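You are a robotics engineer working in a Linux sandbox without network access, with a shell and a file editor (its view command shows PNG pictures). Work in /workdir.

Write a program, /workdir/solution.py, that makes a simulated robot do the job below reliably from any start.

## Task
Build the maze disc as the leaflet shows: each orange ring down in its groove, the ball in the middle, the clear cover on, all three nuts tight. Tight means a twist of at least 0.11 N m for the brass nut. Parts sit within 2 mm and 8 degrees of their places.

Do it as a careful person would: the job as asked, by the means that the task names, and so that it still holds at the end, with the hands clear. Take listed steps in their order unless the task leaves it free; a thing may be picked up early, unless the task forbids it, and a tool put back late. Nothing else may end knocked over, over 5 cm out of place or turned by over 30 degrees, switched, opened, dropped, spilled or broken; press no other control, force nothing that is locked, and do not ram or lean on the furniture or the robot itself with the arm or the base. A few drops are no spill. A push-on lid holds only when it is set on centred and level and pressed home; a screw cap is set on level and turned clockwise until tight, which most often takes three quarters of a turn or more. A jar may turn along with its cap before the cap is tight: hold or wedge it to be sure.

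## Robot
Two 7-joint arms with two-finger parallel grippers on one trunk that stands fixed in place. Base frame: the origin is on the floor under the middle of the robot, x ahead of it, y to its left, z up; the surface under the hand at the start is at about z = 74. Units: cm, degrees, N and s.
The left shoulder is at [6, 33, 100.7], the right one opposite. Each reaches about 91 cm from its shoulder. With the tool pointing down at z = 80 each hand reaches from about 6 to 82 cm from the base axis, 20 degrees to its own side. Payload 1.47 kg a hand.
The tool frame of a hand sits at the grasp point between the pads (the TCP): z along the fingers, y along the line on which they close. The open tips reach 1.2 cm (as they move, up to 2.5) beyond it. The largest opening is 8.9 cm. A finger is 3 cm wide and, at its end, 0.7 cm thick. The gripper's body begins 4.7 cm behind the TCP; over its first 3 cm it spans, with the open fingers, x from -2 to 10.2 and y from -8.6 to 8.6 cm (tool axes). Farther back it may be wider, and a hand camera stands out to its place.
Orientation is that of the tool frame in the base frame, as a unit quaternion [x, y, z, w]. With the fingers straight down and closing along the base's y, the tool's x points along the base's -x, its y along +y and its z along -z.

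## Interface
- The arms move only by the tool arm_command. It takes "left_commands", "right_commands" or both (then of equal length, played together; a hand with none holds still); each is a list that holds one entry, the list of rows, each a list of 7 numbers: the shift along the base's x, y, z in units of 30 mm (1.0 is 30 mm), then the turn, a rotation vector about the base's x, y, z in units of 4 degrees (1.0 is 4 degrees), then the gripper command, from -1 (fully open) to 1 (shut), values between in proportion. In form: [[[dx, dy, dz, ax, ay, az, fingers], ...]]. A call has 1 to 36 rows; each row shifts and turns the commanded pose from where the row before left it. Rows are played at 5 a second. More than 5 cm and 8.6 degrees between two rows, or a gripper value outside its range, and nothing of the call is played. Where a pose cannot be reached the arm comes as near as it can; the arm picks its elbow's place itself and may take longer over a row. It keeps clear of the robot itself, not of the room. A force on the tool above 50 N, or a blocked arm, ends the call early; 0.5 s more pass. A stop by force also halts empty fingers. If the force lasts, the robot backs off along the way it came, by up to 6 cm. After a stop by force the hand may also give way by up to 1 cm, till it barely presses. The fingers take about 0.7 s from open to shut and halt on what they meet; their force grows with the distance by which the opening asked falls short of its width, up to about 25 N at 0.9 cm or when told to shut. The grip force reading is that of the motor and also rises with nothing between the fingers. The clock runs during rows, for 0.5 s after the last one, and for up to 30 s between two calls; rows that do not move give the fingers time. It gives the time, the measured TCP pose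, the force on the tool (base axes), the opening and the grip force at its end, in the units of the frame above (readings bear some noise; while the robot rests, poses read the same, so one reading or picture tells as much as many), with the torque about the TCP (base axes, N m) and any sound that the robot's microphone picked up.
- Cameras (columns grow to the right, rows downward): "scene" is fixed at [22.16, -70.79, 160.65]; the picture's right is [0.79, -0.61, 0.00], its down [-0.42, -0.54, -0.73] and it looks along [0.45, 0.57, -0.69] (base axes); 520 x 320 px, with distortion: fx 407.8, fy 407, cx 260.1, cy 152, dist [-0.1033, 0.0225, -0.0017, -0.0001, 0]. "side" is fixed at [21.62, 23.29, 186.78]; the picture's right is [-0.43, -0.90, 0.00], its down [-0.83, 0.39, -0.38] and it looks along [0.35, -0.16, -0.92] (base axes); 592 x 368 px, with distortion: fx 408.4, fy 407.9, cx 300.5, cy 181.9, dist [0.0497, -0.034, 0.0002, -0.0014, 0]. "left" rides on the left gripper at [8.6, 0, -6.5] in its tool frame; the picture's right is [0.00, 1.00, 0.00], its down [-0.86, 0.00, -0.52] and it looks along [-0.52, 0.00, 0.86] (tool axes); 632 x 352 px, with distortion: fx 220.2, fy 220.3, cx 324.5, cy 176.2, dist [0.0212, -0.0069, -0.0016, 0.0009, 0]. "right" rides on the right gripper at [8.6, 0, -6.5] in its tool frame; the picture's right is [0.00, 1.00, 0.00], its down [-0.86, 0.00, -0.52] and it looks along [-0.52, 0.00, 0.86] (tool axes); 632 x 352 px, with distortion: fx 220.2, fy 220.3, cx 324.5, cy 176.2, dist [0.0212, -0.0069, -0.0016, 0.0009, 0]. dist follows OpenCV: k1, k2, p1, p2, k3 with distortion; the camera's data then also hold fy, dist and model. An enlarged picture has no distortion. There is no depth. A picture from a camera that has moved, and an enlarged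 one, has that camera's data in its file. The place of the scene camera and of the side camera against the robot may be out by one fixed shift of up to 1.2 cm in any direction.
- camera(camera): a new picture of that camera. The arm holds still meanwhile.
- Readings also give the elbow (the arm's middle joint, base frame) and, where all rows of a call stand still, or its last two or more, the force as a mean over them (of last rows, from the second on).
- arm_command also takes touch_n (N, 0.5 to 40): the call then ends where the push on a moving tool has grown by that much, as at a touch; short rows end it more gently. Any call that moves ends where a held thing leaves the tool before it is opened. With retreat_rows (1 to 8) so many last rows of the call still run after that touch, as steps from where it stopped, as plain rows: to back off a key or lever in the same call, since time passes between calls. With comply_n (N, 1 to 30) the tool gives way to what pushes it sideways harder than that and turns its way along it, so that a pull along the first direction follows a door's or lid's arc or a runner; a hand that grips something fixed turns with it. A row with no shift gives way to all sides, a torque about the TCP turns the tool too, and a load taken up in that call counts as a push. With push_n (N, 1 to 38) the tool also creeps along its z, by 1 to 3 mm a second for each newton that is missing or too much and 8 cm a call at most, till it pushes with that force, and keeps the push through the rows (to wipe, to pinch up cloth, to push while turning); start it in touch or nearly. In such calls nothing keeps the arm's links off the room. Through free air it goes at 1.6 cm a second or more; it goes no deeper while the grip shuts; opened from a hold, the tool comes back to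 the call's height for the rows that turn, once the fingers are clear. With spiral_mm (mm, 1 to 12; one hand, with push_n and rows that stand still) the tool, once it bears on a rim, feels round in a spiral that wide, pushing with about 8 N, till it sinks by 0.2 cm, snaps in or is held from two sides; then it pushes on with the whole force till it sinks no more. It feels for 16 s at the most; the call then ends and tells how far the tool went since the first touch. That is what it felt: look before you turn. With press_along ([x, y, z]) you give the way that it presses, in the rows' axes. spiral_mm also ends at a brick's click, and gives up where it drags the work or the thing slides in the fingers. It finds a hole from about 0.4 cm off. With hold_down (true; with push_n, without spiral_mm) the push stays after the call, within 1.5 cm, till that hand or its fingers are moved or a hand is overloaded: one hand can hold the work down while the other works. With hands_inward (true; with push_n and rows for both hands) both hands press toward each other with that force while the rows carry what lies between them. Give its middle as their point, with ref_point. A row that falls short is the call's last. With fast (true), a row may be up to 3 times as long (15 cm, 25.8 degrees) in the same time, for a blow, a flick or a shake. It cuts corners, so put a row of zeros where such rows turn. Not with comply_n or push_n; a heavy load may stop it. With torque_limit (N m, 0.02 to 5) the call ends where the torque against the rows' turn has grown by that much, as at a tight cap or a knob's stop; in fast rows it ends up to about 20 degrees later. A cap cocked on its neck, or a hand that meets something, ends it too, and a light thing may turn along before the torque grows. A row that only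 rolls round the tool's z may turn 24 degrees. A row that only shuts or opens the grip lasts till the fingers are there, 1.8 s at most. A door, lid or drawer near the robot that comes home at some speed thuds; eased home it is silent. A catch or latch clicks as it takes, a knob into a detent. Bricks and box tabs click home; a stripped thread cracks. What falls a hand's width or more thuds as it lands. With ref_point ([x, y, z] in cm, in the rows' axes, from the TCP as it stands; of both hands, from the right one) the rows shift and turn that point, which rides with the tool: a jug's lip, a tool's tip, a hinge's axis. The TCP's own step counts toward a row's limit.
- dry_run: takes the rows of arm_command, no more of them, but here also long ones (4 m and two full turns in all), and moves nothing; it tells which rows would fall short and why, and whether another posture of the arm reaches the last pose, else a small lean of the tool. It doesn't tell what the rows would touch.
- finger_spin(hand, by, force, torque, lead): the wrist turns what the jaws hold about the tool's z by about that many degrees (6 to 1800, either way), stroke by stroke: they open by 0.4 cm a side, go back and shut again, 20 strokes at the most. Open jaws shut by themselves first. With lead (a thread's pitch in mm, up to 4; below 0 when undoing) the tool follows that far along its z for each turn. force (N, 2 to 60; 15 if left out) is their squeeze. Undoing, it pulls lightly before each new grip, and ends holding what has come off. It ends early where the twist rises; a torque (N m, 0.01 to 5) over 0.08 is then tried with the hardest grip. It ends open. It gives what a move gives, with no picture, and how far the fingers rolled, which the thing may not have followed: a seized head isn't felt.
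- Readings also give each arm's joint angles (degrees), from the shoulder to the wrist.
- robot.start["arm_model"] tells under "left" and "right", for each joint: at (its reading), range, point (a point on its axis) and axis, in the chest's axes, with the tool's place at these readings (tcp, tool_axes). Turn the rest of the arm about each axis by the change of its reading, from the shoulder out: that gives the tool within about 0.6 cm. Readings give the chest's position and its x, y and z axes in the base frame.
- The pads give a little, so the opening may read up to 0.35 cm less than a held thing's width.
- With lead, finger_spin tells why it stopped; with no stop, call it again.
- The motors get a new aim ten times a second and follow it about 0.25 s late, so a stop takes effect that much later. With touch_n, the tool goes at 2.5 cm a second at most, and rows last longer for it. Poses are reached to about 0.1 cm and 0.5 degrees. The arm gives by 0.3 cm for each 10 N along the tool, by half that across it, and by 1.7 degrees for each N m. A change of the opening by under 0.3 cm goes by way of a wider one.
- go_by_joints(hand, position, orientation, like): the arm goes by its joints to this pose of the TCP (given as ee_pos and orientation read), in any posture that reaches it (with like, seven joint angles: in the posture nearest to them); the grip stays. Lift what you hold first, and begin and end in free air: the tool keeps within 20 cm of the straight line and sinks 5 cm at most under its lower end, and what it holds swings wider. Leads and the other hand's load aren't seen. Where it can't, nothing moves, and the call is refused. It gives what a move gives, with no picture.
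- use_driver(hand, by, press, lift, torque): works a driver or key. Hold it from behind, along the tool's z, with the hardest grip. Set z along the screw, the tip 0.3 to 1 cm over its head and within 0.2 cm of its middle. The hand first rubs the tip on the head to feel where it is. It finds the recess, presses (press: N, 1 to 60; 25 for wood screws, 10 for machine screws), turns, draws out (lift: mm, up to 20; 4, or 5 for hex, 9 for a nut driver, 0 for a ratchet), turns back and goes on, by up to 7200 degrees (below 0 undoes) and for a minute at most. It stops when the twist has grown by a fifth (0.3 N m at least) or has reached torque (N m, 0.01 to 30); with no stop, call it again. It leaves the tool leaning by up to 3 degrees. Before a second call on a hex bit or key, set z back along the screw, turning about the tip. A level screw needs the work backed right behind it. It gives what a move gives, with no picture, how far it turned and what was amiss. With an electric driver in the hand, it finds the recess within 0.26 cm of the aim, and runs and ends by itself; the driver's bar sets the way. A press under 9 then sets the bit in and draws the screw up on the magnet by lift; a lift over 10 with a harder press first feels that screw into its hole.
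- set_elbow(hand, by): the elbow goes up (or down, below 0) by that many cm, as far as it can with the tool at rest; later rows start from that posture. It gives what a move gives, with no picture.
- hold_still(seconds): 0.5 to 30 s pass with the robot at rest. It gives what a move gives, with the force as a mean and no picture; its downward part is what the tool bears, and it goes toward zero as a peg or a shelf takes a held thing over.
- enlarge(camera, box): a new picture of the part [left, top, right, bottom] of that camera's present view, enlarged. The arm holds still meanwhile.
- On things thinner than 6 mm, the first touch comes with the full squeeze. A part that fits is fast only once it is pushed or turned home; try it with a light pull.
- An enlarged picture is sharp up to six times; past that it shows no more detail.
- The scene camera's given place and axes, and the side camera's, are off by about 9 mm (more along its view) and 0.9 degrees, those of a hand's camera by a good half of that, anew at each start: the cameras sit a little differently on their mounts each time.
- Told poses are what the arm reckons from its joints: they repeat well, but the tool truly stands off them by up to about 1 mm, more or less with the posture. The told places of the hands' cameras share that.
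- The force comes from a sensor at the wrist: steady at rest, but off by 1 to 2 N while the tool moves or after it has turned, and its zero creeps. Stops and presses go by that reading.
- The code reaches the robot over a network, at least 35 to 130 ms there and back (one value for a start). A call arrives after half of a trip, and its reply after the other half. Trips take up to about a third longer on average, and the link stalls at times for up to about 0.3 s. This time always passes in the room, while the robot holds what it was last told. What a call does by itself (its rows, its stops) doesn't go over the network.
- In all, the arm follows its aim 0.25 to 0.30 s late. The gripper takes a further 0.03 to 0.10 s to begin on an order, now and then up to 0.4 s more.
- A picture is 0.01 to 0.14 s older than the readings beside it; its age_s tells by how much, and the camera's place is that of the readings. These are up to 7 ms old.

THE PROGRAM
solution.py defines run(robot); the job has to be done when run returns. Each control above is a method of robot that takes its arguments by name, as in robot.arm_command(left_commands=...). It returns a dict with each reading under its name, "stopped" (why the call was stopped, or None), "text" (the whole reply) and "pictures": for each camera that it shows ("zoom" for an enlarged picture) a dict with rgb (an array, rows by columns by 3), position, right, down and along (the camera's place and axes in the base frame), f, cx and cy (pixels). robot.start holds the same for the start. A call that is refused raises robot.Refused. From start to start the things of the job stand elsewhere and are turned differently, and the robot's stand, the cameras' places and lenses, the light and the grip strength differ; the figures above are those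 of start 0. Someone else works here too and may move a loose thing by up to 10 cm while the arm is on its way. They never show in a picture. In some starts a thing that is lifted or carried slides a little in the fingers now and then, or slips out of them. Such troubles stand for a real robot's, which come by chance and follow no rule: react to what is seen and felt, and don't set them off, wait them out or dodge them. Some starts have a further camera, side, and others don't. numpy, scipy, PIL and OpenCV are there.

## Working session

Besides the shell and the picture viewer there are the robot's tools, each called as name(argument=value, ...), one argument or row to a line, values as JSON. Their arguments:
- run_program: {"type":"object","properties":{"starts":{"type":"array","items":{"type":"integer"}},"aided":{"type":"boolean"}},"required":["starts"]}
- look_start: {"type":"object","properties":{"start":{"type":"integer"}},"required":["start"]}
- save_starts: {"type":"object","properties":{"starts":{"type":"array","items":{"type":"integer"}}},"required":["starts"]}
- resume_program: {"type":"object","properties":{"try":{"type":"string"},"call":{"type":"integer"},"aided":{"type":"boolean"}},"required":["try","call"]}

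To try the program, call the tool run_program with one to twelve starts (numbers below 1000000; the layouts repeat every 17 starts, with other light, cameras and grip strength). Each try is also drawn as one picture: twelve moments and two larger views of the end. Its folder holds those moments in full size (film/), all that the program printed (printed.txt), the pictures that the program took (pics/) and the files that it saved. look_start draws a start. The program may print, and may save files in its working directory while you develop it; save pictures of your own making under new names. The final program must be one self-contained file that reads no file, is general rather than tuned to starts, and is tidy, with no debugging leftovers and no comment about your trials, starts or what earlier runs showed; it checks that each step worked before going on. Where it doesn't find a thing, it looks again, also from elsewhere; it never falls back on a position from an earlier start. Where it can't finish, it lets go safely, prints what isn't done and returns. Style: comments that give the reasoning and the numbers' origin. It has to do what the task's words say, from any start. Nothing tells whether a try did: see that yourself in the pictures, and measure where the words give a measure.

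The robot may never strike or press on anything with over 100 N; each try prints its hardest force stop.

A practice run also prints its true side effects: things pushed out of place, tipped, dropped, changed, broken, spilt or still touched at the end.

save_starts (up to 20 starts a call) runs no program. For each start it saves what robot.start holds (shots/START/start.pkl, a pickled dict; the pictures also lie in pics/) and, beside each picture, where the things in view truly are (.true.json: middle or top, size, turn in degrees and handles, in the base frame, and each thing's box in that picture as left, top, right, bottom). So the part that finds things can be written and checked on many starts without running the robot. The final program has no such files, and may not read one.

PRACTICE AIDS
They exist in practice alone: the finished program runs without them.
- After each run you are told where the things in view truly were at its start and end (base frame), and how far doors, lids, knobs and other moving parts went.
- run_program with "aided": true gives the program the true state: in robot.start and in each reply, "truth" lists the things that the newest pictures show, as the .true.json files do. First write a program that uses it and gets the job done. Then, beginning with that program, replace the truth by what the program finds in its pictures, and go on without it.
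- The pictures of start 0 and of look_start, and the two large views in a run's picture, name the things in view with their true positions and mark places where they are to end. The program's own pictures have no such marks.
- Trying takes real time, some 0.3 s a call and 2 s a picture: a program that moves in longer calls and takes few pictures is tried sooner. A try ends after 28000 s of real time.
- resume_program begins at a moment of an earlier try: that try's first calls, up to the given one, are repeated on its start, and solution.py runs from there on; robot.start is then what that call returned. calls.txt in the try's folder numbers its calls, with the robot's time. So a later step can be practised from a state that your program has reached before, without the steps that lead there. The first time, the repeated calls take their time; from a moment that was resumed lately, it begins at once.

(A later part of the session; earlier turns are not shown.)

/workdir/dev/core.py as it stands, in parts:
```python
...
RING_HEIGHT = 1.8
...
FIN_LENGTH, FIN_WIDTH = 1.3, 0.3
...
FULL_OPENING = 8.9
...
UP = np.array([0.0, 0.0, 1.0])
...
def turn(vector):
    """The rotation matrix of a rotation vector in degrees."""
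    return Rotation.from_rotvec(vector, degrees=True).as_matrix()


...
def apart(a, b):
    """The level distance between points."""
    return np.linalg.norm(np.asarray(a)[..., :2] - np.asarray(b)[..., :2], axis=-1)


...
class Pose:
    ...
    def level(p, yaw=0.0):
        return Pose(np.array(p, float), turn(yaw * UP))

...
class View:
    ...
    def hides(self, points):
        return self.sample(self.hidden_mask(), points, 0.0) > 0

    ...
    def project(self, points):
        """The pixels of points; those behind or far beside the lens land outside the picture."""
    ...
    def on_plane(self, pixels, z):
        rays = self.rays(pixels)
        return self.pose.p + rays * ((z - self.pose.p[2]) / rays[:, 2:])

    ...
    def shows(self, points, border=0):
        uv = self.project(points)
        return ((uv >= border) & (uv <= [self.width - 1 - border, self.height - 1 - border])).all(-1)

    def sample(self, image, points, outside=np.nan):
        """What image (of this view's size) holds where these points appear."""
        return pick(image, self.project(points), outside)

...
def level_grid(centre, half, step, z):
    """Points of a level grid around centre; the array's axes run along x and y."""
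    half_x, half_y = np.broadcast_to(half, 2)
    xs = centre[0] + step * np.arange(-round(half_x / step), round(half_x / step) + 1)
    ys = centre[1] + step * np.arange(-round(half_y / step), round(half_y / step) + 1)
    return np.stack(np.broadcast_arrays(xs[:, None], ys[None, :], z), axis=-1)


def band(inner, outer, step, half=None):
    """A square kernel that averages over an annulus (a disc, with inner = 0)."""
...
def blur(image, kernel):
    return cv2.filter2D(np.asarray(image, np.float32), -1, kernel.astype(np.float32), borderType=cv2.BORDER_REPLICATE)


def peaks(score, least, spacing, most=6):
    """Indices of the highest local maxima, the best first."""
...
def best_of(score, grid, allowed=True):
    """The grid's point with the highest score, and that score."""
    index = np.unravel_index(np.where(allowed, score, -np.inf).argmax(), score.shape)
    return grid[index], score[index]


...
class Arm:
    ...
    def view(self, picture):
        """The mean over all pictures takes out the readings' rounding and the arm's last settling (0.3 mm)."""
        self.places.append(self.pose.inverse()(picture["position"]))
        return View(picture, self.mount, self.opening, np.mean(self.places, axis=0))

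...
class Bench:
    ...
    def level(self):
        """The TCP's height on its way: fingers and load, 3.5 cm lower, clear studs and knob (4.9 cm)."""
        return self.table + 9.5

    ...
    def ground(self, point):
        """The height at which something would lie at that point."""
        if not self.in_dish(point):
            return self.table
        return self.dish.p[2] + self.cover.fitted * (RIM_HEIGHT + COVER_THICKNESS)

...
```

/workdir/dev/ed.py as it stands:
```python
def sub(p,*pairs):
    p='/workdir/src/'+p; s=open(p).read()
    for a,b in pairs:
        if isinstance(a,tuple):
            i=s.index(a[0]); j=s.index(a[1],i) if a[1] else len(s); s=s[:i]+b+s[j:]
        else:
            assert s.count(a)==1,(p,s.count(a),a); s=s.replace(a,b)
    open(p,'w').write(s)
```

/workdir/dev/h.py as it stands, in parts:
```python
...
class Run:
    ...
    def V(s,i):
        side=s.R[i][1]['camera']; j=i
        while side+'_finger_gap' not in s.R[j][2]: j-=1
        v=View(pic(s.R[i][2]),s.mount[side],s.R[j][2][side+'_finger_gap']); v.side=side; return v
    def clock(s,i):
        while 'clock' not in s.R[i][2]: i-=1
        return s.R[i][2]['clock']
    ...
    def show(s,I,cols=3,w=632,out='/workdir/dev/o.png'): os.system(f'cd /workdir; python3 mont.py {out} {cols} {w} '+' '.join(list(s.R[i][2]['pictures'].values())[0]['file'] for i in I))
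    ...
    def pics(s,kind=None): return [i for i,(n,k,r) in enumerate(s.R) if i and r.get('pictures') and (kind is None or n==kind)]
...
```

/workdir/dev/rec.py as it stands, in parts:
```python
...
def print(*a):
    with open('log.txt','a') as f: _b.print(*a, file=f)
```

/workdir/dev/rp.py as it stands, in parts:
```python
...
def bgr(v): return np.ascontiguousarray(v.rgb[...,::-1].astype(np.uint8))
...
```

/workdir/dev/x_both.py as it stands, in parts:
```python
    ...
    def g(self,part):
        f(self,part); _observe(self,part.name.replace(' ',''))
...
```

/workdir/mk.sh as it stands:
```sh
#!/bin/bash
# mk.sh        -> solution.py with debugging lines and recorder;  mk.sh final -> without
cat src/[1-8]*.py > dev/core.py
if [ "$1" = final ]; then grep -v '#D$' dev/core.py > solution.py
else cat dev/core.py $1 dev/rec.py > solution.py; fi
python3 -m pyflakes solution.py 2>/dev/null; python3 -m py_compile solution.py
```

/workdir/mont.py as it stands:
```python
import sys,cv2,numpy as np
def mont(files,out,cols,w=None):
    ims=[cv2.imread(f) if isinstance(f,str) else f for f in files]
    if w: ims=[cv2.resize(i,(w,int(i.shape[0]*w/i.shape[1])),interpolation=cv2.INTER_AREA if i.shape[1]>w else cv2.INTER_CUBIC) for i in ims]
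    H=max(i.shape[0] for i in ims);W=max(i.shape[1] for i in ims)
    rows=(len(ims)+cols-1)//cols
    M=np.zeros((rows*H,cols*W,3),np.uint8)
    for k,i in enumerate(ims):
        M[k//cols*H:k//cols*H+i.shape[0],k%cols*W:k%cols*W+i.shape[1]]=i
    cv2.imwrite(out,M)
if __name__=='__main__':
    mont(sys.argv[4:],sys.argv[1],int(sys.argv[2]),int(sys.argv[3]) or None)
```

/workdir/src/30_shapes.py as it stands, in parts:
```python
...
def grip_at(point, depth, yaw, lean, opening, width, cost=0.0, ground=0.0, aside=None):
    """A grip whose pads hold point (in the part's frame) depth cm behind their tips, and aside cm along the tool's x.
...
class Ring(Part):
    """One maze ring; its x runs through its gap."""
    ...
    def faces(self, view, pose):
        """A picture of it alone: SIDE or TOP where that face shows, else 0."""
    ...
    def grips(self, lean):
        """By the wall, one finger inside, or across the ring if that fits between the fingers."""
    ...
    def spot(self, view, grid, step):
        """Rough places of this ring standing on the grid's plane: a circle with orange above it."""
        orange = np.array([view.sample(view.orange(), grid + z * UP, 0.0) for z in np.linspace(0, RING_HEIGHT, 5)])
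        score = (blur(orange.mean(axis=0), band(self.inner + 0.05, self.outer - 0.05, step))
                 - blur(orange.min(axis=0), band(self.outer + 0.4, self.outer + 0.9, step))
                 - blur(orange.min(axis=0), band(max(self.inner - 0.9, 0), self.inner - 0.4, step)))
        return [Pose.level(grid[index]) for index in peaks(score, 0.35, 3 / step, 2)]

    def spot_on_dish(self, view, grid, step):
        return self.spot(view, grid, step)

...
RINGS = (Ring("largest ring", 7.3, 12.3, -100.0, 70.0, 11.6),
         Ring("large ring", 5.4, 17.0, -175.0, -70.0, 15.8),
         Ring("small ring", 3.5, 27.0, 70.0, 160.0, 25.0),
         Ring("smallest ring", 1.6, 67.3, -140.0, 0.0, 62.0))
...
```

View /workdir/runs/039_start112/film.png

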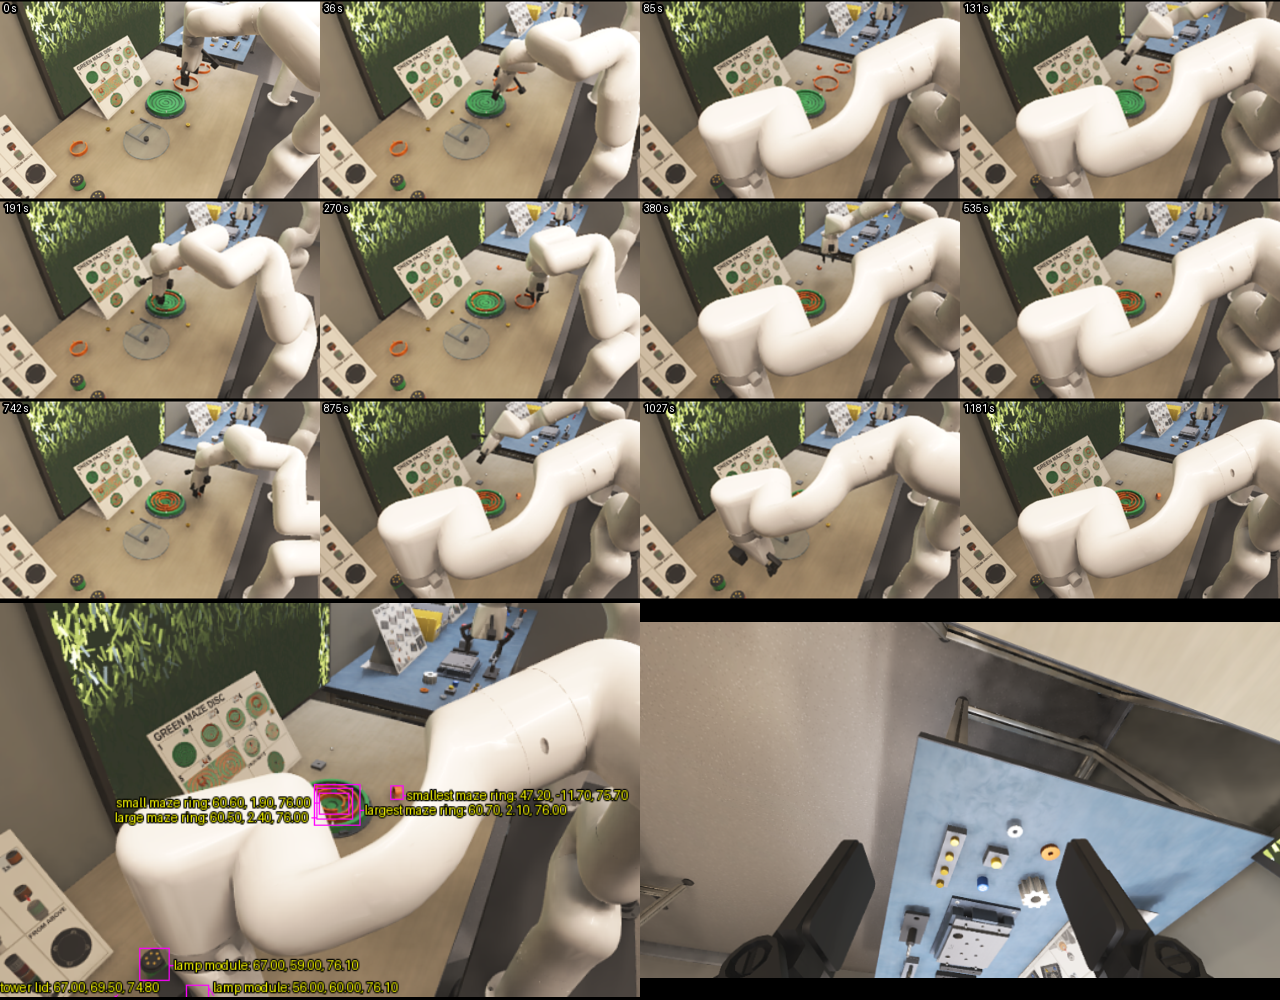

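```bash
cd /workdir && cat src/30_shapes.py
```

```text
# ------------------------------------------------------------------------------- shapes
def segment(a, b, count):
    """Points along a straight edge, clear of its ends, with their tangents."""
    a, b = np.array(a, float), np.array(b, float)
    points = a + np.linspace(0.2, 0.8, count)[:, None] * (b - a)
    return points, np.tile((b - a) / np.linalg.norm(b - a), (count, 1))


def around(centre, radius, height=0.0):
    """Points that enclose an upright cylinder standing on centre."""
    circle = centre + radius * radial(np.arange(0.0, 360.0, 20.0))
    return np.vstack([circle, circle + height * UP])


def arc(radius, z, first=0.0, last=360.0, spacing=0.25):
    """Points along a level arc, with their outward directions."""
    count = max(int(np.radians(last - first) * radius / spacing), 24)
    out = radial(first + (np.arange(count) + 0.5) * (last - first) / count)
    return radius * out + z * UP, out


@dataclasses.dataclass
class Grip:
    """A way to hold a part."""
    hand: Pose            # the tool in the part's frame
    lean: float
    opening: float        # of the fingers on the way down
    width: float          # of what they close on
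    cost: float = 0.0

    @property
    def narrow(self):
        """The opening between the rings. The gripper makes a change under 0.3 cm by way of a wider one."""
        return self.width + 0.4

    def fits(self, opening):
        """Whether shut fingers at this opening hold the part. The pads give by up to 0.35 cm."""
        return max(self.width - 0.4, 0.2) < opening < self.width + 0.3


def grip_at(point, depth, yaw, lean, opening, width, cost=0.0, ground=0.0, aside=None):
    """A grip whose pads hold point (in the part's frame) depth cm behind their tips, and aside cm along the tool's x.

    A leaning finger's lower corner leads by up to 1.5 cm, half its width, times the lean's
    sine; the point is then taken nearer to that corner, which stays 0.15 cm over ground.
    """
    sine, cosine = np.sin(np.radians(lean)), np.cos(np.radians(lean))
    aside = np.clip(3 * sine, -0.8, 0.8) if aside is None else aside
    depth = min(depth, (point[2] - ground - 0.15 - 1.5 * abs(sine) + aside * sine) / cosine)
    hand = Pose.tool(point, yaw, lean)
    held = np.array([aside, 0.0, fingertip(width) - depth])
    return Grip(hand.shifted(-hand.R @ held), lean, opening, width, cost + abs(lean) / 10)


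class Part:
    """A loose part. Its frame has the origin in the middle of its foot.

    Each kind tells its name, its extent (a radius), its height, its seats in the dish's frame,
    its solids (upright tubes: x, y, inner and outer radius, top) and its grips.
    """
    pose = None           # where it was last seen
    home = None           # where it last lay outside the dish
    missing = True        # it has not been seen yet, or not since it was found gone
    fitted = False
    failed_grips = ()     # hand poses from which it could not be taken
    leeway = (0.6, 8.0)   # cm and degrees by which it may sit off in the fingers and still go in
    perches = (0.0,)      # how high over the dish's floor, or over the cover, it may lie after a fall

    def outline(self, pose, margin):
        return around(pose.p, self.extent + margin, self.height)

    def gauge(self, arm, held, rings):
        """Its pose in the tool frame, within about 1 cm of held, or None. These rings may lie behind it."""
        view = arm.look_at(self.outline(arm.pose @ held, 1.0)).without(rings)
        pose = self.measure_aloft(view, view.tool @ held)
        return pose and view.tool.inverse() @ pose

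    def confirm(self, view, pose):
        """Halfway between pose and what this second look shows. None if they are 2 mm apart: it has slid."""
        seen, share = fit_pose(self.edges, [view], pose, FREE / 8, (0.2, 0.12, 0.08))
        rim = around(np.zeros(3), self.extent)
        print("    confirm", share, np.linalg.norm(seen(rim) - pose(rim), axis=1).max() * 10)  #D
        same = share > 0.65 and np.linalg.norm(seen(rim) - pose(rim), axis=1).max() < 0.22
        return pose.nudged(pose.error_to(seen) / 2) if same else None


TOP, SIDE = 1, 2          # a ring's faces


class Ring(Part):
    """One maze ring; its x runs through its gap."""
    perches = (0.0, 1.5, 0.75, 2.25)      # on the floor, on other rings, half on them, or on a stud

    def __init__(self, name, radius, gap, fin, bridge, bridge_width):
        self.name, self.radius, self.gap, self.fin = name, radius, gap, fin
        self.bridge, self.bridge_width = bridge, bridge_width
        self.inner, self.outer = radius - RING_WALL / 2, radius + RING_WALL / 2
        self.extent, self.height = self.outer + FIN_LENGTH, RING_HEIGHT
        self.seats = [Pose.level(-GROOVE_DEPTH * UP, bridge)]
        self.solids = [(0, 0, self.inner, self.outer, RING_HEIGHT)] + [
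            (*r * radial(fin)[:2], 0, 0.2, RING_HEIGHT) for r in self.outer + np.array([0.3, 0.7, 1.1])]

        lines = []
        for r in (self.inner, self.outer):
            for z in (0.0, RING_HEIGHT):
                points, out = arc(r, z, gap / 2 + 1, 359 - gap / 2)
                lines.append((points, np.cross(UP, out)))
        for end in radial(np.array([gap / 2, -gap / 2])):
            for r in (self.inner, self.outer):
                lines.append(segment(r * end, r * end + RING_HEIGHT * UP, 8))
            for z in (0.0, RING_HEIGHT):
                lines.append(segment(self.inner * end + z * UP, self.outer * end + z * UP, 4))
        # The fin stands on the dish's floor, so it ends a groove's depth above the ring's foot.
        out, side = radial(fin), radial(fin + 90) * FIN_WIDTH / 2
        outline = np.array([self.radius * out + side, self.extent * out + side,
                            self.extent * out - side, self.radius * out - side])
        low, high = outline + GROOVE_DEPTH * UP, outline + RING_HEIGHT * UP
        for a, b in ((low[0], low[1]), (low[3], low[2]), (high[0], high[1]), (high[3], high[2]),
                     (low[1], high[1]), (low[2], high[2])):
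            lines.append(segment(a, b, 6))
        self.points, self.tangents = (np.vstack(part) for part in zip(*lines))

        ribs = radial(np.linspace(gap / 2, 360 - gap / 2, 49))
        feet = np.stack([r * ends for r in (self.inner, self.outer) for ends in (ribs[:-1], ribs[1:])], axis=1)
        self.blocks = np.vstack([np.hstack([feet, feet + RING_HEIGHT * UP]), [np.vstack([low, high])]])

    def faces(self, view, pose):
        """A picture of it alone: SIDE or TOP where that face shows, else 0."""
        faces = np.zeros((view.height, view.width), np.uint8)
        corners = np.round(view.project(pose(self.blocks)) * 8).astype(np.int32)
        for face, blocks in ((SIDE, corners), (TOP, corners[:, 4:])):
            for block in blocks:
                cv2.fillConvexPoly(faces, cv2.convexHull(block), face, shift=3)
        return faces

    def edges(self, view, pose, reach, lowest=-1.0):
        """The top may glare and look like the table, or be shaded and look like the sides. So a wide
        search looks only for where a side's orange begins, and a narrow one for any change of colour."""
        uv, normals = across(view, pose, self.points, self.tangents)
        faces = self.faces(view, pose)
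        ahead, behind = (np.round(pick(faces, uv + step * normals, 0.0)) for step in (2, -2))
        normals = normals * np.sign(ahead - behind)[:, None]
        keep, image = abs(ahead - behind) == SIDE, 60 * cv2.blur(view.orange(), (3, 3))
        if reach < 0.17:
            keep, image = np.where(self.points[:, 2] == RING_HEIGHT, ahead != behind, keep), view.rgb
        keep &= self.points[:, 2] > lowest
        return find_edges(view, image, pose, self.points[keep], uv[keep], normals[keep], reach, least=4.0)

    def upper_edges(self, view, pose, reach):
        """For a ring that may stand in its groove, which hides its foot."""
        return self.edges(view, pose, reach, lowest=2 * GROOVE_DEPTH)

    def grips(self, lean):
        """By the wall, one finger inside, or across the ring if that fits between the fingers."""
        def half_depth(wall):
            """The fingers thicken behind their tips. Opened by 2 mm, they have to stay clear of a wall of that radius."""
            channel = np.sqrt(wall ** 2 - 1.5 ** 2) - (wall + RING_WALL - RING_SPACING)
            return min((channel - 0.24 - FINGER_END) / FINGER_TAPER, 0.6) / 2 if lean == 0 else 0.5

        grips = []
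        for angle in np.arange(0.0, 360.0, 10.0):
            if self.outer < FULL_OPENING / 2 - 0.5:
                # Both pads need wall under them, and neither may sweep the fin.
                off_gap = abs(wrap(angle, 180)) - self.gap / 2
                off_fin = abs(wrap(angle - self.fin, 180)) - np.degrees(np.arctan2(1.7, self.outer))
                depth = half_depth(self.inner + RING_SPACING)
                if min(off_gap, off_fin) > 14:
                    grips.append(grip_at((RING_HEIGHT - depth) * UP, depth, angle + 90, lean,
                                         min(2 * self.outer + 1.2, FULL_OPENING), 2 * self.outer, 10 / min(off_gap, off_fin)))
            if self.inner > 3:
                spare = min(abs(wrap(angle)) - self.gap / 2, abs(wrap(angle - self.fin))) - np.degrees(2.2 / self.radius)
                # The flat inner pad bridges the curve: its corners, 1.5 cm out, touch first.
                width = self.outer - np.sqrt(self.inner ** 2 - 1.4 ** 2)
                depth = half_depth(self.inner)
                point = (self.outer - width / 2) * radial(angle) + (RING_HEIGHT - depth) * UP
                if spare > 0:
                    grips += [grip_at(point, depth, angle + side, lean, width + 1.2, width, 3 / (spare + 3) + 3 * (self.inner < 4))
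                              for side in (90, -90)]
        return grips

    def spot(self, view, grid, step):
        """Rough places of this ring standing on the grid's plane: a circle with orange above it."""
        orange = np.array([view.sample(view.orange(), grid + z * UP, 0.0) for z in np.linspace(0, RING_HEIGHT, 5)])
        score = (blur(orange.mean(axis=0), band(self.inner + 0.05, self.outer - 0.05, step))
                 - blur(orange.min(axis=0), band(self.outer + 0.4, self.outer + 0.9, step))
                 - blur(orange.min(axis=0), band(max(self.inner - 0.9, 0), self.inner - 0.4, step)))
        return [Pose.level(grid[index]) for index in peaks(score, 0.35, 3 / step, 2)]

    def spot_on_dish(self, view, grid, step):
        return self.spot(view, grid, step)

    def measure(self, view, near):
        """Its pose within about 2 cm of near, flat or else tilted, or None."""
        starts = self.spot(view, level_grid(near.p, self.outer + 3, 0.1, near.p[2]), 0.1)[:1]
        for start, sigma in [(start, ON_TABLE) for start in starts] + [(start, FREE) for start in starts + [near]]:
            centred = fit_pose(self.edges, [view], start, sigma * NO_YAW, (0.5, 0.25, 0.12))[0]
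            pose, share = fit_pose(self.edges, [view], self.turned(view, centred), sigma, (0.25, 0.12, 0.08))
            print("      ring share", share)  #D
            if share > 0.7:
                return pose
        # Partly in its groove, it shows no foot.
        pose, share = fit_pose(self.upper_edges, [view], near, FREE / 4, (0.16, 0.16, 0.12, 0.08))
        print("      ring upper share", share)  #D
        return pose if share > 0.7 else None

    def measure_aloft(self, view, near):
        pose, share = fit_pose(self.edges, [view], near, FREE, (1.0, 0.5, 0.25, 0.12, 0.08))
        print("      ring aloft share", share)  #D
        return pose if share > 0.7 else None

    def turned(self, view, pose):
        """pose, turned about its axis so that gap and fin lie where the picture has them.

        A side that isn't orange speaks against a turn; a top, which may glare, hardly does.
        """
        votes = {face: (view.orange() - doubt) * (view.hidden_mask() == 0) for face, doubt in ((SIDE, 0.5), (TOP, 0.2))}

        def score(pose):
            faces = self.faces(view, pose)
            return sum(votes[face][faces == face].sum() for face in votes)

        yaws = np.arange(0.0, 360.0, np.degrees(0.25 / self.extent))
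        return max((pose @ Pose.level((0, 0, 0), yaw) for yaw in yaws), key=score)


# In the leaflet's order. The angles: the gap's width, the fin's place from the gap, and the
# place and width of the bridge in the ring's groove.
RINGS = (Ring("largest ring", 7.3, 12.3, -100.0, 70.0, 11.6),
         Ring("large ring", 5.4, 17.0, -175.0, -70.0, 15.8),
         Ring("small ring", 3.5, 27.0, 70.0, 160.0, 25.0),
         Ring("smallest ring", 1.6, 67.3, -140.0, 0.0, 62.0))


class Dish:
    """The dish's edges, each with the direction in which the green lies beside it, and its solids."""
    solids = [(0, 0, 0, FIXTURE_RADIUS, 0.0), (0, 0, *RIM_RADII, RIM_HEIGHT)] + [
        (*STUD_RADIUS * radial(angle)[:2], 0, 0.25, STUD_TOP) for angle in STUD_ANGLES]

    def __init__(self):
        lines = []
        for ring in RINGS:
            half = ring.bridge_width / 2
            for sign in (-1, 1):
                # Inside the smallest ring the floor is sunk for the ball.
                if sign > 0 or ring is not RINGS[-1]:
                    points, out = arc(ring.radius + sign * GROOVE_WIDTH / 2, 0.0,
                                      ring.bridge + half + 3, ring.bridge - half + 357)
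                    lines.append((points, sign * out))
                end = ring.bridge + sign * half
                points, _ = segment(ring.inner * radial(end), ring.outer * radial(end), 8)
                lines.append((points, np.tile(radial(end - sign * 90), (8, 1))))
        for radius, sign in zip(RIM_RADII, (1, -1)):
            points, out = arc(radius, RIM_HEIGHT, spacing=0.35)
            lines.append((points, sign * out))
        self.points, self.greenward = (np.vstack(part) for part in zip(*lines))

    def edges(self, view, pose, reach):
        uv, normals = across(view, pose, self.points, np.cross(UP, self.greenward))
        green = view.project(pose(self.points + 0.01 * self.greenward)) - uv
        normals = normals * np.sign((green * normals).sum(axis=1))[:, None]
        # The rim's edges are sharp only on the side away from the camera.
        eye = pose.inverse()(view.pose.p)
        far = ((eye - self.points) * self.points)[:, :2].sum(axis=1) < 0
        keep = (self.points[:, 2] == 0) | far
        return find_edges(view, view.dish_light(), pose, self.points[keep], uv[keep], normals[keep],
                          reach, least=4.0)


DISH = Dish()
```

```bash
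cd /workdir/dev && python3 - <<'E'
from h import *
r=Run('039_start112')
I=[i for i in r.pics('enlarge') if r.clock(i)>400]
L=[]
for i in I:
    v=r.V(i); u=v.project(np.array([47.5,-12.5,74.9]))
    if 100<u[0]<v.width-100 and 50<u[1]<v.height-50 and apart(v.on_plane([[v.width/2,v.height/2]],74.9)[0],(47.5,-12.5))<4: L.append(i)
print([(i,r.clock(i)) for i in L]); r.show([L[k] for k in (0,1,2,3,4,6,8,-2,-1)],3,430)
E
grep -n "ring share\|ring upper" ../runs/039_start112/log.txt | sed -n 12,50p | tr -s ' \n' ' ' | cut -c1-1500
```

```text
[(216, 448.6), (226, 479.4), (230, 495.5), (235, 510.9), (245, 541.4), (284, 661.5), (286, 669.0), (316, 738.4), (322, 746.1), (344, 811.4), (402, 957.0)]
158: ring share 0.6541353383458647 159: ring share 0.6466165413533834 160: ring upper share 0.3804347826086957 162: ring share 0.0 163: ring share 0.0 164: ring share 0.0 165: ring upper share 0.0 167: ring share 0.7205882352941176 170: ring share 0.6232876712328768 171: ring share 0.6148648648648649 172: ring share 0.6643835616438356 173: ring upper share 0.580952380952381 175: ring share 0.4537037037037037 176: ring share 0.4807692307692308 177: ring share 0.5263157894736842 178: ring upper share 0.37037037037037035 180: ring share 0.0 181: ring share 0.0 182: ring share 0.0 183: ring upper share 0.4090909090909091 185: ring share 0.6642335766423357 186: ring share 0.6521739130434783 187: ring share 0.6521739130434783 188: ring upper share 0.4367816091954023 190: ring share 0.0 191: ring share 0.0 192: ring share 0.0 193: ring upper share 0.0 195: ring share 0.0 196: ring share 0.0 197: ring share 0.0 198: ring upper share 0.0 200: ring share 0.0 201: ring share 0.0 202: ring share 0.0 203: ring upper share 0.0 205: ring share 0.0 206: ring share 0.0 207: ring share 0.0 
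```

View /workdir/dev/o.png

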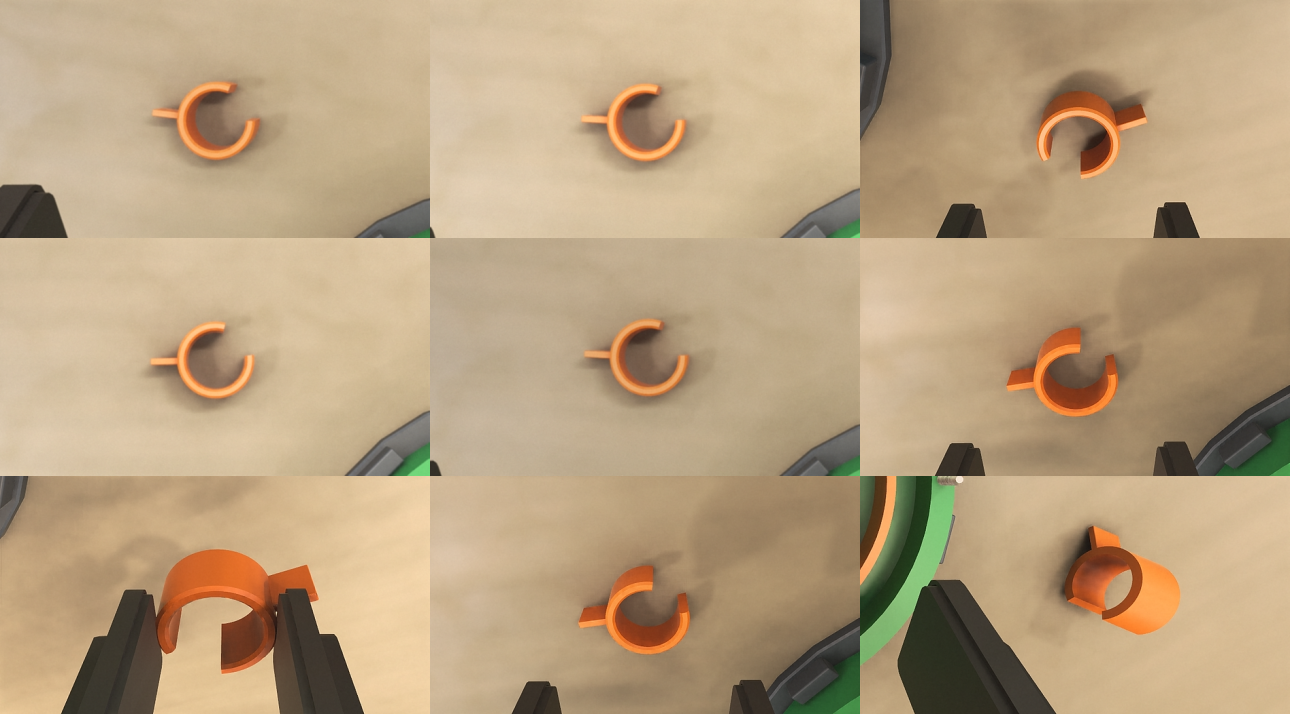

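```bash
cd /workdir && cat src/20_view.py | sed -n 1,339p
```

```text
def fingertip(opening):
    """How far the tips reach beyond the TCP: they swing on 5.5 cm links, 1.24 when fully open."""
    return np.sqrt(5.5 ** 2 - (opening / 2 - 0.9) ** 2) - 2.96


def finger_blocks(opening):
    """The fingers as boxes in the tool frame: thin ends, thicker backs, and their links."""
    tip, blocks = fingertip(opening), []
    for half_width, thickness, front, back in ((1.6, 0.75, 0.0, 1.6), (1.6, 1.3, 1.3, 6.0),
                                               (1.8, 3.6, 3.8, 8.0)):
        for side in (-1, 1):
            blocks.append([[x, side * (opening / 2 + y), tip - z] for x in (-half_width, half_width)
                           for y in (-0.05, thickness) for z in (front, back)])
    return np.array(blocks)


# ----------------------------------------------------------------------------- pictures
def remembered(method):
    """Keep what a method of a view computes from its pixels."""
    def wrapper(view, *arguments):
        key = (method.__name__, *arguments)
        if key not in view.derived:
            view.derived[key] = method(view, *arguments)
        return view.derived[key]
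    return wrapper


WOOD = np.array([185.0, 165.0, 132.0])      # red, green and blue of the table, cast aside


class View:
    """A picture with its camera's geometry.

    mount is how the camera truly sits against its told place: a shift and a rotation
    vector in its own axes. For a hand camera, opening is that of the fingers in front of it,
    and place is its told place in the tool frame.
    """

    def __init__(self, picture, mount=np.zeros(6), opening=None, place=CAMERA_AT):
        self.rgb = picture["rgb"].astype(np.float32)
        self.height, self.width = self.rgb.shape[:2]
        u, _, vt = np.linalg.svd(np.array([picture[k] for k in ("right", "down", "along")]).T)
        self.told = Pose(np.array(picture["position"], float), u @ vt)
        self.focal = np.array([picture["f"], picture.get("fy", picture["f"])])
        # The given centre counts from the picture's corner, array indices from a pixel's middle.
        self.centre = np.array([picture["cx"], picture["cy"]]) - 0.5
        self.dist = np.array(picture.get("dist", np.zeros(5)), float)
        self.opening, self.place, self.derived = opening, place, {}
        self.set_mount(mount)

    def set_mount(self, mount):
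        self.pose = self.told @ Pose(mount[:3], turn(mount[3:]))
        self.hidden = None

    @property
    def tool(self):
        """The hand's pose, which the camera's data give more finely than the readings do."""
        return self.told @ Pose(self.place, CAMERA_AXES).inverse()

    def hidden_mask(self):
        if self.hidden is None:
            self.hidden = np.zeros((self.height, self.width), np.uint8)
            for block in finger_blocks(self.opening) if self.opening is not None else ():
                corners = np.round(self.project(self.tool(block))).astype(np.int32)
                cv2.fillConvexPoly(self.hidden, cv2.convexHull(corners), 1)
            self.hidden = cv2.dilate(self.hidden, np.ones((7, 7)))
        return self.hidden

    def hides(self, points):
        return self.sample(self.hidden_mask(), points, 0.0) > 0

    def without(self, rings):
        """This view, with these (ring, pose) pairs and 1.5 mm around them hidden like the fingers."""
        view = copy.copy(self)
        view.hidden = self.hidden_mask()
        for ring, pose in rings:
            width = int(0.3 * self.scale(pose.p) + 3) | 1
            view.hidden = view.hidden | cv2.dilate(ring.faces(self, pose), np.ones((width, width)))
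        return view

    def project(self, points):
        """The pixels of points; those behind or far beside the lens land outside the picture."""
        q = (np.asarray(points, float) - self.pose.p) @ self.pose.R
        depth = np.maximum(q[..., 2], 1e-3)
        x, y = np.clip(q[..., 0] / depth, -2, 2), np.clip(q[..., 1] / depth, -2, 2)
        k1, k2, p1, p2, k3 = self.dist
        r = x * x + y * y
        gain = 1 + r * (k1 + r * (k2 + r * k3))
        bent = np.stack([x * gain + 2 * p1 * x * y + p2 * (r + 2 * x * x),
                         y * gain + p1 * (r + 2 * y * y) + 2 * p2 * x * y], axis=-1)
        return bent * self.focal + self.centre

    def rays(self, pixels):
        """Unit directions through these pixels."""
        lens = np.array([[self.focal[0], 0, self.centre[0]], [0, self.focal[1], self.centre[1]],
                         [0, 0, 1]])
        flat = cv2.undistortPoints(np.array(pixels, float).reshape(-1, 1, 2), lens, self.dist)
        rays = np.c_[flat.reshape(-1, 2), np.ones(len(flat))] @ self.pose.R.T
        return rays / np.linalg.norm(rays, axis=1, keepdims=True)

    def on_plane(self, pixels, z):
        rays = self.rays(pixels)
        return self.pose.p + rays * ((z - self.pose.p[2]) / rays[:, 2:])

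    def scale(self, point):
        """Pixels per cm at that point."""
        return self.focal[0] / max((point - self.pose.p) @ self.pose.R[:, 2], 1.0)

    def facing(self, point):
        """A frame at that point whose z runs to the lens."""
        return Pose(point, turn(swing(UP, (self.pose.p - point) / np.linalg.norm(self.pose.p - point))))

    def shows(self, points, border=0):
        uv = self.project(points)
        return ((uv >= border) & (uv <= [self.width - 1 - border, self.height - 1 - border])).all(-1)

    def sample(self, image, points, outside=np.nan):
        """What image (of this view's size) holds where these points appear."""
        return pick(image, self.project(points), outside)

    @remembered
    def tint(self, first, second):
        """How much one colour channel outweighs another, against the same on the table.

        Ratios are alike in light and shade, and the table takes out the camera's colour cast.
        Where a picture has too little of it, wood's usual colour stands in.
        """
        def ratio(colours):
            a, b = colours[..., first], colours[..., second]
            return (a - b) / (a + b + 20)

        red, green, blue = np.moveaxis(cv2.blur(self.rgb, (3, 3)), -1, 0)
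        wood = (green > 70) & (green < 1.08 * red) & (green > 0.7 * red) & (blue > 0.42 * red) & (blue < 0.95 * green)
        return ratio(self.rgb) - np.median(ratio(self.rgb[wood] if wood.mean() > 0.15 else WOOD))

    @remembered
    def orange(self):
        """0 to 1. An overexposed top face is tinted only 0.08 more than the table, a side 0.3."""
        return np.clip((self.tint(0, 1) - 0.03) / 0.07, 0, 1)

    @remembered
    def brass(self):
        """1 where it is much poorer in blue than the table, and neither as red as a ring nor green."""
        redder = cv2.blur(self.tint(0, 1), (3, 3))
        return ((cv2.blur(self.tint(1, 2), (3, 3)) > 0.1) & (redder > -0.09) & (redder < 0.18)).astype(np.float32)

    @remembered
    def greenness(self):
        return self.rgb[..., 1] - (self.rgb[..., 0] + self.rgb[..., 2]) / 2

    @remembered
    def dish_light(self):
        """High on the dish's lit faces, also where they glare; low in the grooves and beside it."""
        return self.rgb[..., 1] - 0.3 * (self.rgb[..., 0] + self.rgb[..., 2])

    @remembered
    def brightness(self):
        return self.rgb.mean(axis=2)

    @remembered
    def roughness(self):
        """The relative change of colour from pixel to pixel, less that of the grain."""
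        slope = np.sqrt(sum((ndimage.gaussian_filter(np.log(self.rgb + 20), (0.8, 0.8, 0), order=order) ** 2).sum(axis=2)
                            for order in ((1, 0, 0), (0, 1, 0))))
        return np.maximum(slope - 3 * np.percentile(slope, 25), 0)

    @remembered
    def bare(self):
        """1 where the table shows, lit or shaded: wood's own tints stay within 0.04."""
        like_wood = (abs(cv2.blur(self.tint(0, 1), (3, 3))) < 0.04) & (abs(cv2.blur(self.tint(1, 2), (3, 3))) < 0.06)
        return (like_wood & (self.roughness() < 0.03)).astype(np.float32)


def pick(image, pixels, outside=np.nan):
    """Interpolated values of an image at pixels (an array with at least two leading axes, or one)."""
    grid = np.asarray(pixels, np.float32)
    flat = grid.reshape(-1, grid.shape[-2], 2)
    values = cv2.remap(np.asarray(image, np.float32), flat, None, cv2.INTER_LINEAR,
                       borderMode=cv2.BORDER_CONSTANT, borderValue=(outside,) * 4)
    return values.reshape(grid.shape[:-1] + image.shape[2:])


def level_grid(centre, half, step, z):
    """Points of a level grid around centre; the array's axes run along x and y."""
    half_x, half_y = np.broadcast_to(half, 2)
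    xs = centre[0] + step * np.arange(-round(half_x / step), round(half_x / step) + 1)
    ys = centre[1] + step * np.arange(-round(half_y / step), round(half_y / step) + 1)
    return np.stack(np.broadcast_arrays(xs[:, None], ys[None, :], z), axis=-1)


def band(inner, outer, step, half=None):
    """A square kernel that averages over an annulus (a disc, with inner = 0)."""
    grid = level_grid((0, 0), half or outer + step, step, 0.0)
    radius = np.linalg.norm(grid, axis=-1)
    kernel = np.clip((outer - radius) / step + 0.5, 0, 1)
    if inner > 0:
        kernel *= np.clip((radius - inner) / step + 0.5, 0, 1)
    return kernel / kernel.sum()


def blur(image, kernel):
    return cv2.filter2D(np.asarray(image, np.float32), -1, kernel.astype(np.float32), borderType=cv2.BORDER_REPLICATE)


def peaks(score, least, spacing, most=6):
    """Indices of the highest local maxima, the best first."""
    top = (score >= least) & (score == ndimage.maximum_filter(score, int(spacing) | 1))
    found = []
    for index in sorted(map(tuple, np.argwhere(top)), key=lambda i: -score[i]):
        if all(np.hypot(index[0] - i, index[1] - j) > spacing / 2 for i, j in found):
            found.append(index)
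            if len(found) == most:
                break
    return found


@dataclasses.dataclass
class Edges:
    """Model points, each paired with the line in a picture on which its edge was found."""
    view: View
    points: np.ndarray
    pixels: np.ndarray
    normals: np.ndarray
    scale: float
    sought: int

    def misfit(self, pose):
        """How far each point lies from its edge, in cm at the part."""
        off = self.view.project(pose(self.points)) - self.pixels
        return (off * self.normals).sum(axis=1) / self.scale


def across(view, pose, points, tangents):
    """The pixels of model points, and unit normals of their edges in the picture."""
    uv = view.project(pose(points))
    along = view.project(pose(points + 0.01 * tangents)) - uv
    along /= np.maximum(np.linalg.norm(along, axis=1, keepdims=True), 1e-9)
    return uv, along[:, ::-1] * [1, -1]


def find_edges(view, image, pose, points, uv, normals, reach, least):
    """Look up to reach cm along each normal for the steepest rise of image, of least per pixel.

    In a colour image any change counts as a rise.
    """
    scale = view.scale(pose.p)
    inside = view.shows(pose(points), border=3) & ~view.hides(pose(points))
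    points, uv, normals = points[inside], uv[inside], normals[inside]
    if not len(points):
        return Edges(view, points, uv, normals, scale, 0)
    span = np.ceil(max(reach * scale, 1.5)) + 2
    steps = np.arange(-span, span + 0.1, 0.5)
    profile = pick(image, uv[:, None] + normals[:, None] * steps[:, None])
    slope = np.nan_to_num(2 * ndimage.gaussian_filter1d(profile, 1.6, axis=1, order=1, mode="nearest"))
    if slope.ndim == 3:
        slope = np.linalg.norm(slope, axis=2)
    best = slope[:, 3:-3].argmax(axis=1) + 3
    before, at, after = (slope[np.arange(len(best)), best + k] for k in (-1, 0, 1))
    good = (at > least) & (at >= before) & (at >= after)
    offset = steps[best] + 0.25 * (before - after) / np.minimum(before - 2 * at + after, -1e-6)
    found = uv + normals * offset[:, None]
    return Edges(view, points[good], found[good], normals[good], scale, len(points))


def edge_field(view, grid, step, masked=True):
    """The direction across the edges on a flat grid, as the cosine and the sine of twice its angle.

    Only an edge's direction counts, and hardly its contrast, so that the faint outline of a
    mirroring ball weighs as much as the bright spots on it. Grain and clutter cancel out.
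    """
    middle = grid[len(grid) // 2, grid.shape[1] // 2]
    pixels_a_step = step * view.scale(middle)
    patch = view.sample(cv2.GaussianBlur(view.rgb, (0, 0), max(pixels_a_step / 2, 0.3)), grid)
    width = max(0.8 / pixels_a_step, 0.8)
    dx, dy = (np.nan_to_num(ndimage.gaussian_filter(patch, (width, width, 0), order=order))
              for order in ((1, 0, 0), (0, 1, 0)))
    power = (dx ** 2 + dy ** 2).sum(axis=2)
    weight = ~(view.hides(grid) & masked) / (power + 4 * np.percentile(power, 30) + 0.3)
    return weight * (dx ** 2 - dy ** 2).sum(axis=2), weight * (2 * dx * dy).sum(axis=2)


def circle_score(view, grid, step, radius, masked=True):
    """For each point of a flat grid, the share of a circle around it that lies on an edge."""
    cosine, sine = edge_field(view, grid, step, masked)
    circle = band(radius - step, radius + step, step)
    twice = 2 * np.radians(bearing(level_grid((0, 0), len(circle) // 2, 1, 0.0)))
    return blur(cosine, circle * np.cos(twice)) + blur(sine, circle * np.sin(twice))


def contour_score(field, step, points, tangents):
    """Likewise for any contour in the plane of an edge field. The tangents' lengths weigh its points."""
    half = int(abs(points).max() / step) + 3
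    cells, weights = tuple(np.round(points / step).astype(int).T + half), np.linalg.norm(tangents, axis=1)
    twice, score = 2 * np.radians(bearing(tangents) + 90), 0.0
    for image, part in zip(field, (np.cos(twice), np.sin(twice))):
        kernel = np.zeros((2 * half + 1, 2 * half + 1))
        np.add.at(kernel, cells, part * weights / weights.sum())
        score = score + blur(image, kernel)
    return score


def best_of(score, grid, allowed=True):
    """The grid's point with the highest score, and that score."""
    index = np.unravel_index(np.where(allowed, score, -np.inf).argmax(), score.shape)
    return grid[index], score[index]


def fit_pose(edges_of, views, start, sigma, reaches, within=0.05):
    """Fit a shape's edges in these views, searching less far each round.

    sigma says how far the pose may stray from start: shifts along and turns about x, y, z.
    Returns the pose and the share of the edge points that lie within so many cm of an edge.
    """
    six, share = np.zeros(6), 0.0
    for reach in reaches:
        sets = [edges_of(view, start.nudged(six), reach) for view in views]
        if sum(len(edges.points) for edges in sets) < 8:
            share = 0.0
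            continue
        noise = max(reach / 6, 0.015)

        def residuals(x):
            pose = start.nudged(x)
            misfit = np.concatenate([edges.misfit(pose) for edges in sets]) / noise
            # Cauchy's loss on the edges alone, so that wrong matches cannot pull.
            return np.r_[np.sign(misfit) * np.sqrt(np.log1p(misfit ** 2)), x / sigma]

        six = least_squares(residuals, six, x_scale=np.minimum(sigma, 1.0), max_nfev=12).x
        pose = start.nudged(six)
        hits = sum((abs(e.misfit(pose)) < max(within, 0.8 / e.scale)).sum() for e in sets)
        share = hits / sum(edges.sought for edges in sets)
    return start.nudged(six), share


ON_TABLE = np.array([3.0, 3.0, 0.01, 0.02, 0.02, 30.0])     # sigma of a part that lies flat
FREE = np.array([1.0, 1.0, 0.5, 4.0, 4.0, 15.0])            # sigma of a part in any attitude
NO_YAW = np.array([1.0, 1.0, 1.0, 1.0, 1.0, 0.001])         # a factor on these, for round parts
```

```bash
cd /workdir/dev && python3 - <<'E'
from ed import sub
sub('30_shapes.py',
('''    perches = (0.0, 1.5, 0.75, 2.25)      # on the floor, on other rings, half on them, or on a stud
''','''    perches = (0.0, 1.5, 0.75, 2.25)      # on the floor, on other rings, half on them, or on a stud
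    middle = RING_HEIGHT / 2 * UP
'''),
('''    def grips(self, lean):
        """By the wall, one finger inside, or across the ring if that fits between the fingers."""
''','''    def grips(self, lean, aside=None):
        """By the wall, one finger inside, or across the ring if that fits between the fingers."""
'''),
('''                    grips.append(grip_at((RING_HEIGHT - depth) * UP, depth, angle + 90, lean,
                                         min(2 * self.outer + 1.2, FULL_OPENING), 2 * self.outer, 10 / min(off_gap, off_fin)))
''','''                    grips.append(grip_at((RING_HEIGHT - depth) * UP, depth, angle + 90, lean, min(2 * self.outer + 1.2, FULL_OPENING),
                                         2 * self.outer, 10 / min(off_gap, off_fin), aside=aside))
'''),
('''                    grips += [grip_at(point, depth, angle + side, lean, width + 1.2, width, 3 / (spare + 3) + 3 * (self.inner < 4))
                              for side in (90, -90)]
        return grips
''','''                    grips += [grip_at(point, depth, angle + side, lean, width + 1.2, width,
                                      3 / (spare + 3) + 3 * (self.inner < 4), aside=aside) for side in (90, -90)]
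        return grips

    def turning_grips(self, pose):
        """Grips on a ring that is upside down, and so its own mirror image.

        With the gap away from the camera, the leaning hand sets it on the gap's two ends, where it cannot roll.
        """
        mirrored = Ring(self.name, self.radius, self.gap, -self.fin, self.bridge, self.bridge_width)
        flip = Pose(RING_HEIGHT * UP, turn([180.0, 0.0, 0.0]))
        return [dataclasses.replace(grip, hand=flip @ grip.hand, cost=grip.cost + 10 * (1 + grip.hand.R[0, 0]))
                for lean in (20, 10) for grip in mirrored.grips(lean, aside=0.0)]

    def middle_height(self, axes):
        """How high its middle is when it touches the ground in that attitude."""
        return -((self.blocks - self.middle) @ axes[2]).min()
'''),
('''    def spot_on_dish(self, view, grid, step):
        return self.spot(view, grid, step)

    def measure(self, view, near):
        """Its pose within about 2 cm of near, flat or else tilted, or None."""
''','''    def spot_on_dish(self, view, grid, step):
        return self.spot(view, grid, step)

    def spot_on_side(self, view, grid, step):
        """Rough places of this ring standing like a wheel: at least half as much orange as that shows from above."""
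        orange = view.sample(view.orange(), grid + self.outer * UP, 0.0) * ~view.hides(grid + self.outer * UP)
        area = blur(orange, band(0, self.outer + 0.5, step)) * np.pi * (self.outer + 0.5) ** 2
        return [Pose.level(grid[index]) for index in peaks(area, self.outer * RING_HEIGHT, 2 * self.extent / step, 4)]

    def lying(self, view, ground):
        """Of all the ways in which it may lie near that point, the one that overlaps the orange best, and by how much.

        It rests upright, upside down, or on its side: on the gap's ends, or rolled till its fin touches down.
        """
        facing, step = view.facing(ground + self.middle), self.extent / 40
        flat = level_grid((0, 0), self.extent + self.outer + 1, step, 0.0)
        seen = view.shows(facing(flat)) & ~view.hides(facing(flat))
        orange = view.sample(view.orange(), facing(flat), 0.0) * seen
        if orange.sum() * step ** 2 < self.outer * RING_HEIGHT:
            return None, 0.0
        roll = np.degrees(np.arccos(self.outer / self.extent) + FIN_WIDTH / 2 / self.extent)
        rests = [np.eye(3), turn([180.0, 0.0, 0.0])] + [turn([0.0, 90.0, 0.0]) @ turn(-down * UP)
                                                        for down in (0.0, self.fin + roll, self.fin - roll)]
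        found = []
        for axes in (turn(heading * UP) @ rest for rest in rests for heading in range(0, 360, 5)):
            height = self.middle_height(axes)
            pose = Pose(view.on_plane(view.project(facing.p), ground[2] + height)[0] - axes @ self.middle, axes)
            shape = view.sample(self.faces(view, pose) > 0, facing(level_grid((0, 0), 48 * step, step, 0.0)), 0.0)
            common = blur(orange, shape)
            shift, overlap = best_of(common / (orange.sum() + blur(seen, shape) - common), flat, apart(flat, (0, 0)) < self.outer + 1)
            middle = view.on_plane(view.project(facing(shift)), ground[2] + height)[0]
            found.append((Pose(middle - axes @ self.middle, axes), overlap))
        self.table = np.reshape([f[1] for f in found], (5, -1)).max(axis=1)  #D
        return max(found, key=lambda entry: entry[1])

    def measure(self, view, near):
        """Its pose within about 2 cm of near, flat or else tilted, or None."""
'''))
E
cd .. && ./mk.sh && cd dev && cat > q1.py <<'E'
from h import *
import time
r=Run('039_start112'); g=RINGS[3]; ims=[]
for i in (216,226,230,235,284,344,402):
    v=r.V(i); t=time.time(); p,o=g.lying(v,np.array([47.5,-12.5,73.96]))
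    print(i,round(o,2),g.table,p(g.middle),round(p.tilt),round(time.time()-t,1))
    im=bgr(v).copy(); c,_=cv2.findContours((g.faces(v,p)>0).astype(np.uint8),cv2.RETR_LIST,cv2.CHAIN_APPROX_NONE); cv2.drawContours(im,c,-1,(255,0,0),1); ims.append(im[20:330,130:500])
cv2.imwrite('o.png',np.hstack([ims[k] for k in (0,2,6)]))
E
python3 q1.py; cat ../runs/03[49]_start*/log.txt | grep -B1 "^    look (\|^    identify.*ring.*array" | grep "ring share" | awk '{print int($3*20)/20}' | sort -n | uniq -c
```

```text
216 0.72 [0.63 0.72 0.54 0.51 0.47] [ 47.74 -12.98  74.86] 180 2.8
226 0.63 [0.55 0.63 0.47 0.45 0.42] [ 47.81 -13.05  74.86] 180 2.8
230 0.84 [0.69 0.84 0.48 0.59 0.68] [ 47.8  -13.14  74.86] 180 2.4
235 0.6 [0.51 0.6  0.44 0.42 0.42] [ 47.81 -13.04  74.86] 180 2.6
284 0.93 [0.82 0.93 0.71 0.76 0.67] [ 47.83 -13.19  74.86] 180 2.6
344 0.88 [0.76 0.88 0.64 0.62 0.46] [ 47.77 -12.82  74.86] 180 2.9
402 0.94 [0.88 0.78 0.64 0.94 0.69] [ 46.98 -11.31  75.76] 90 2.8
      3 0.7
      2 0.75
      2 0.8
     16 0.85
     94 0.9
    149 0.95
```

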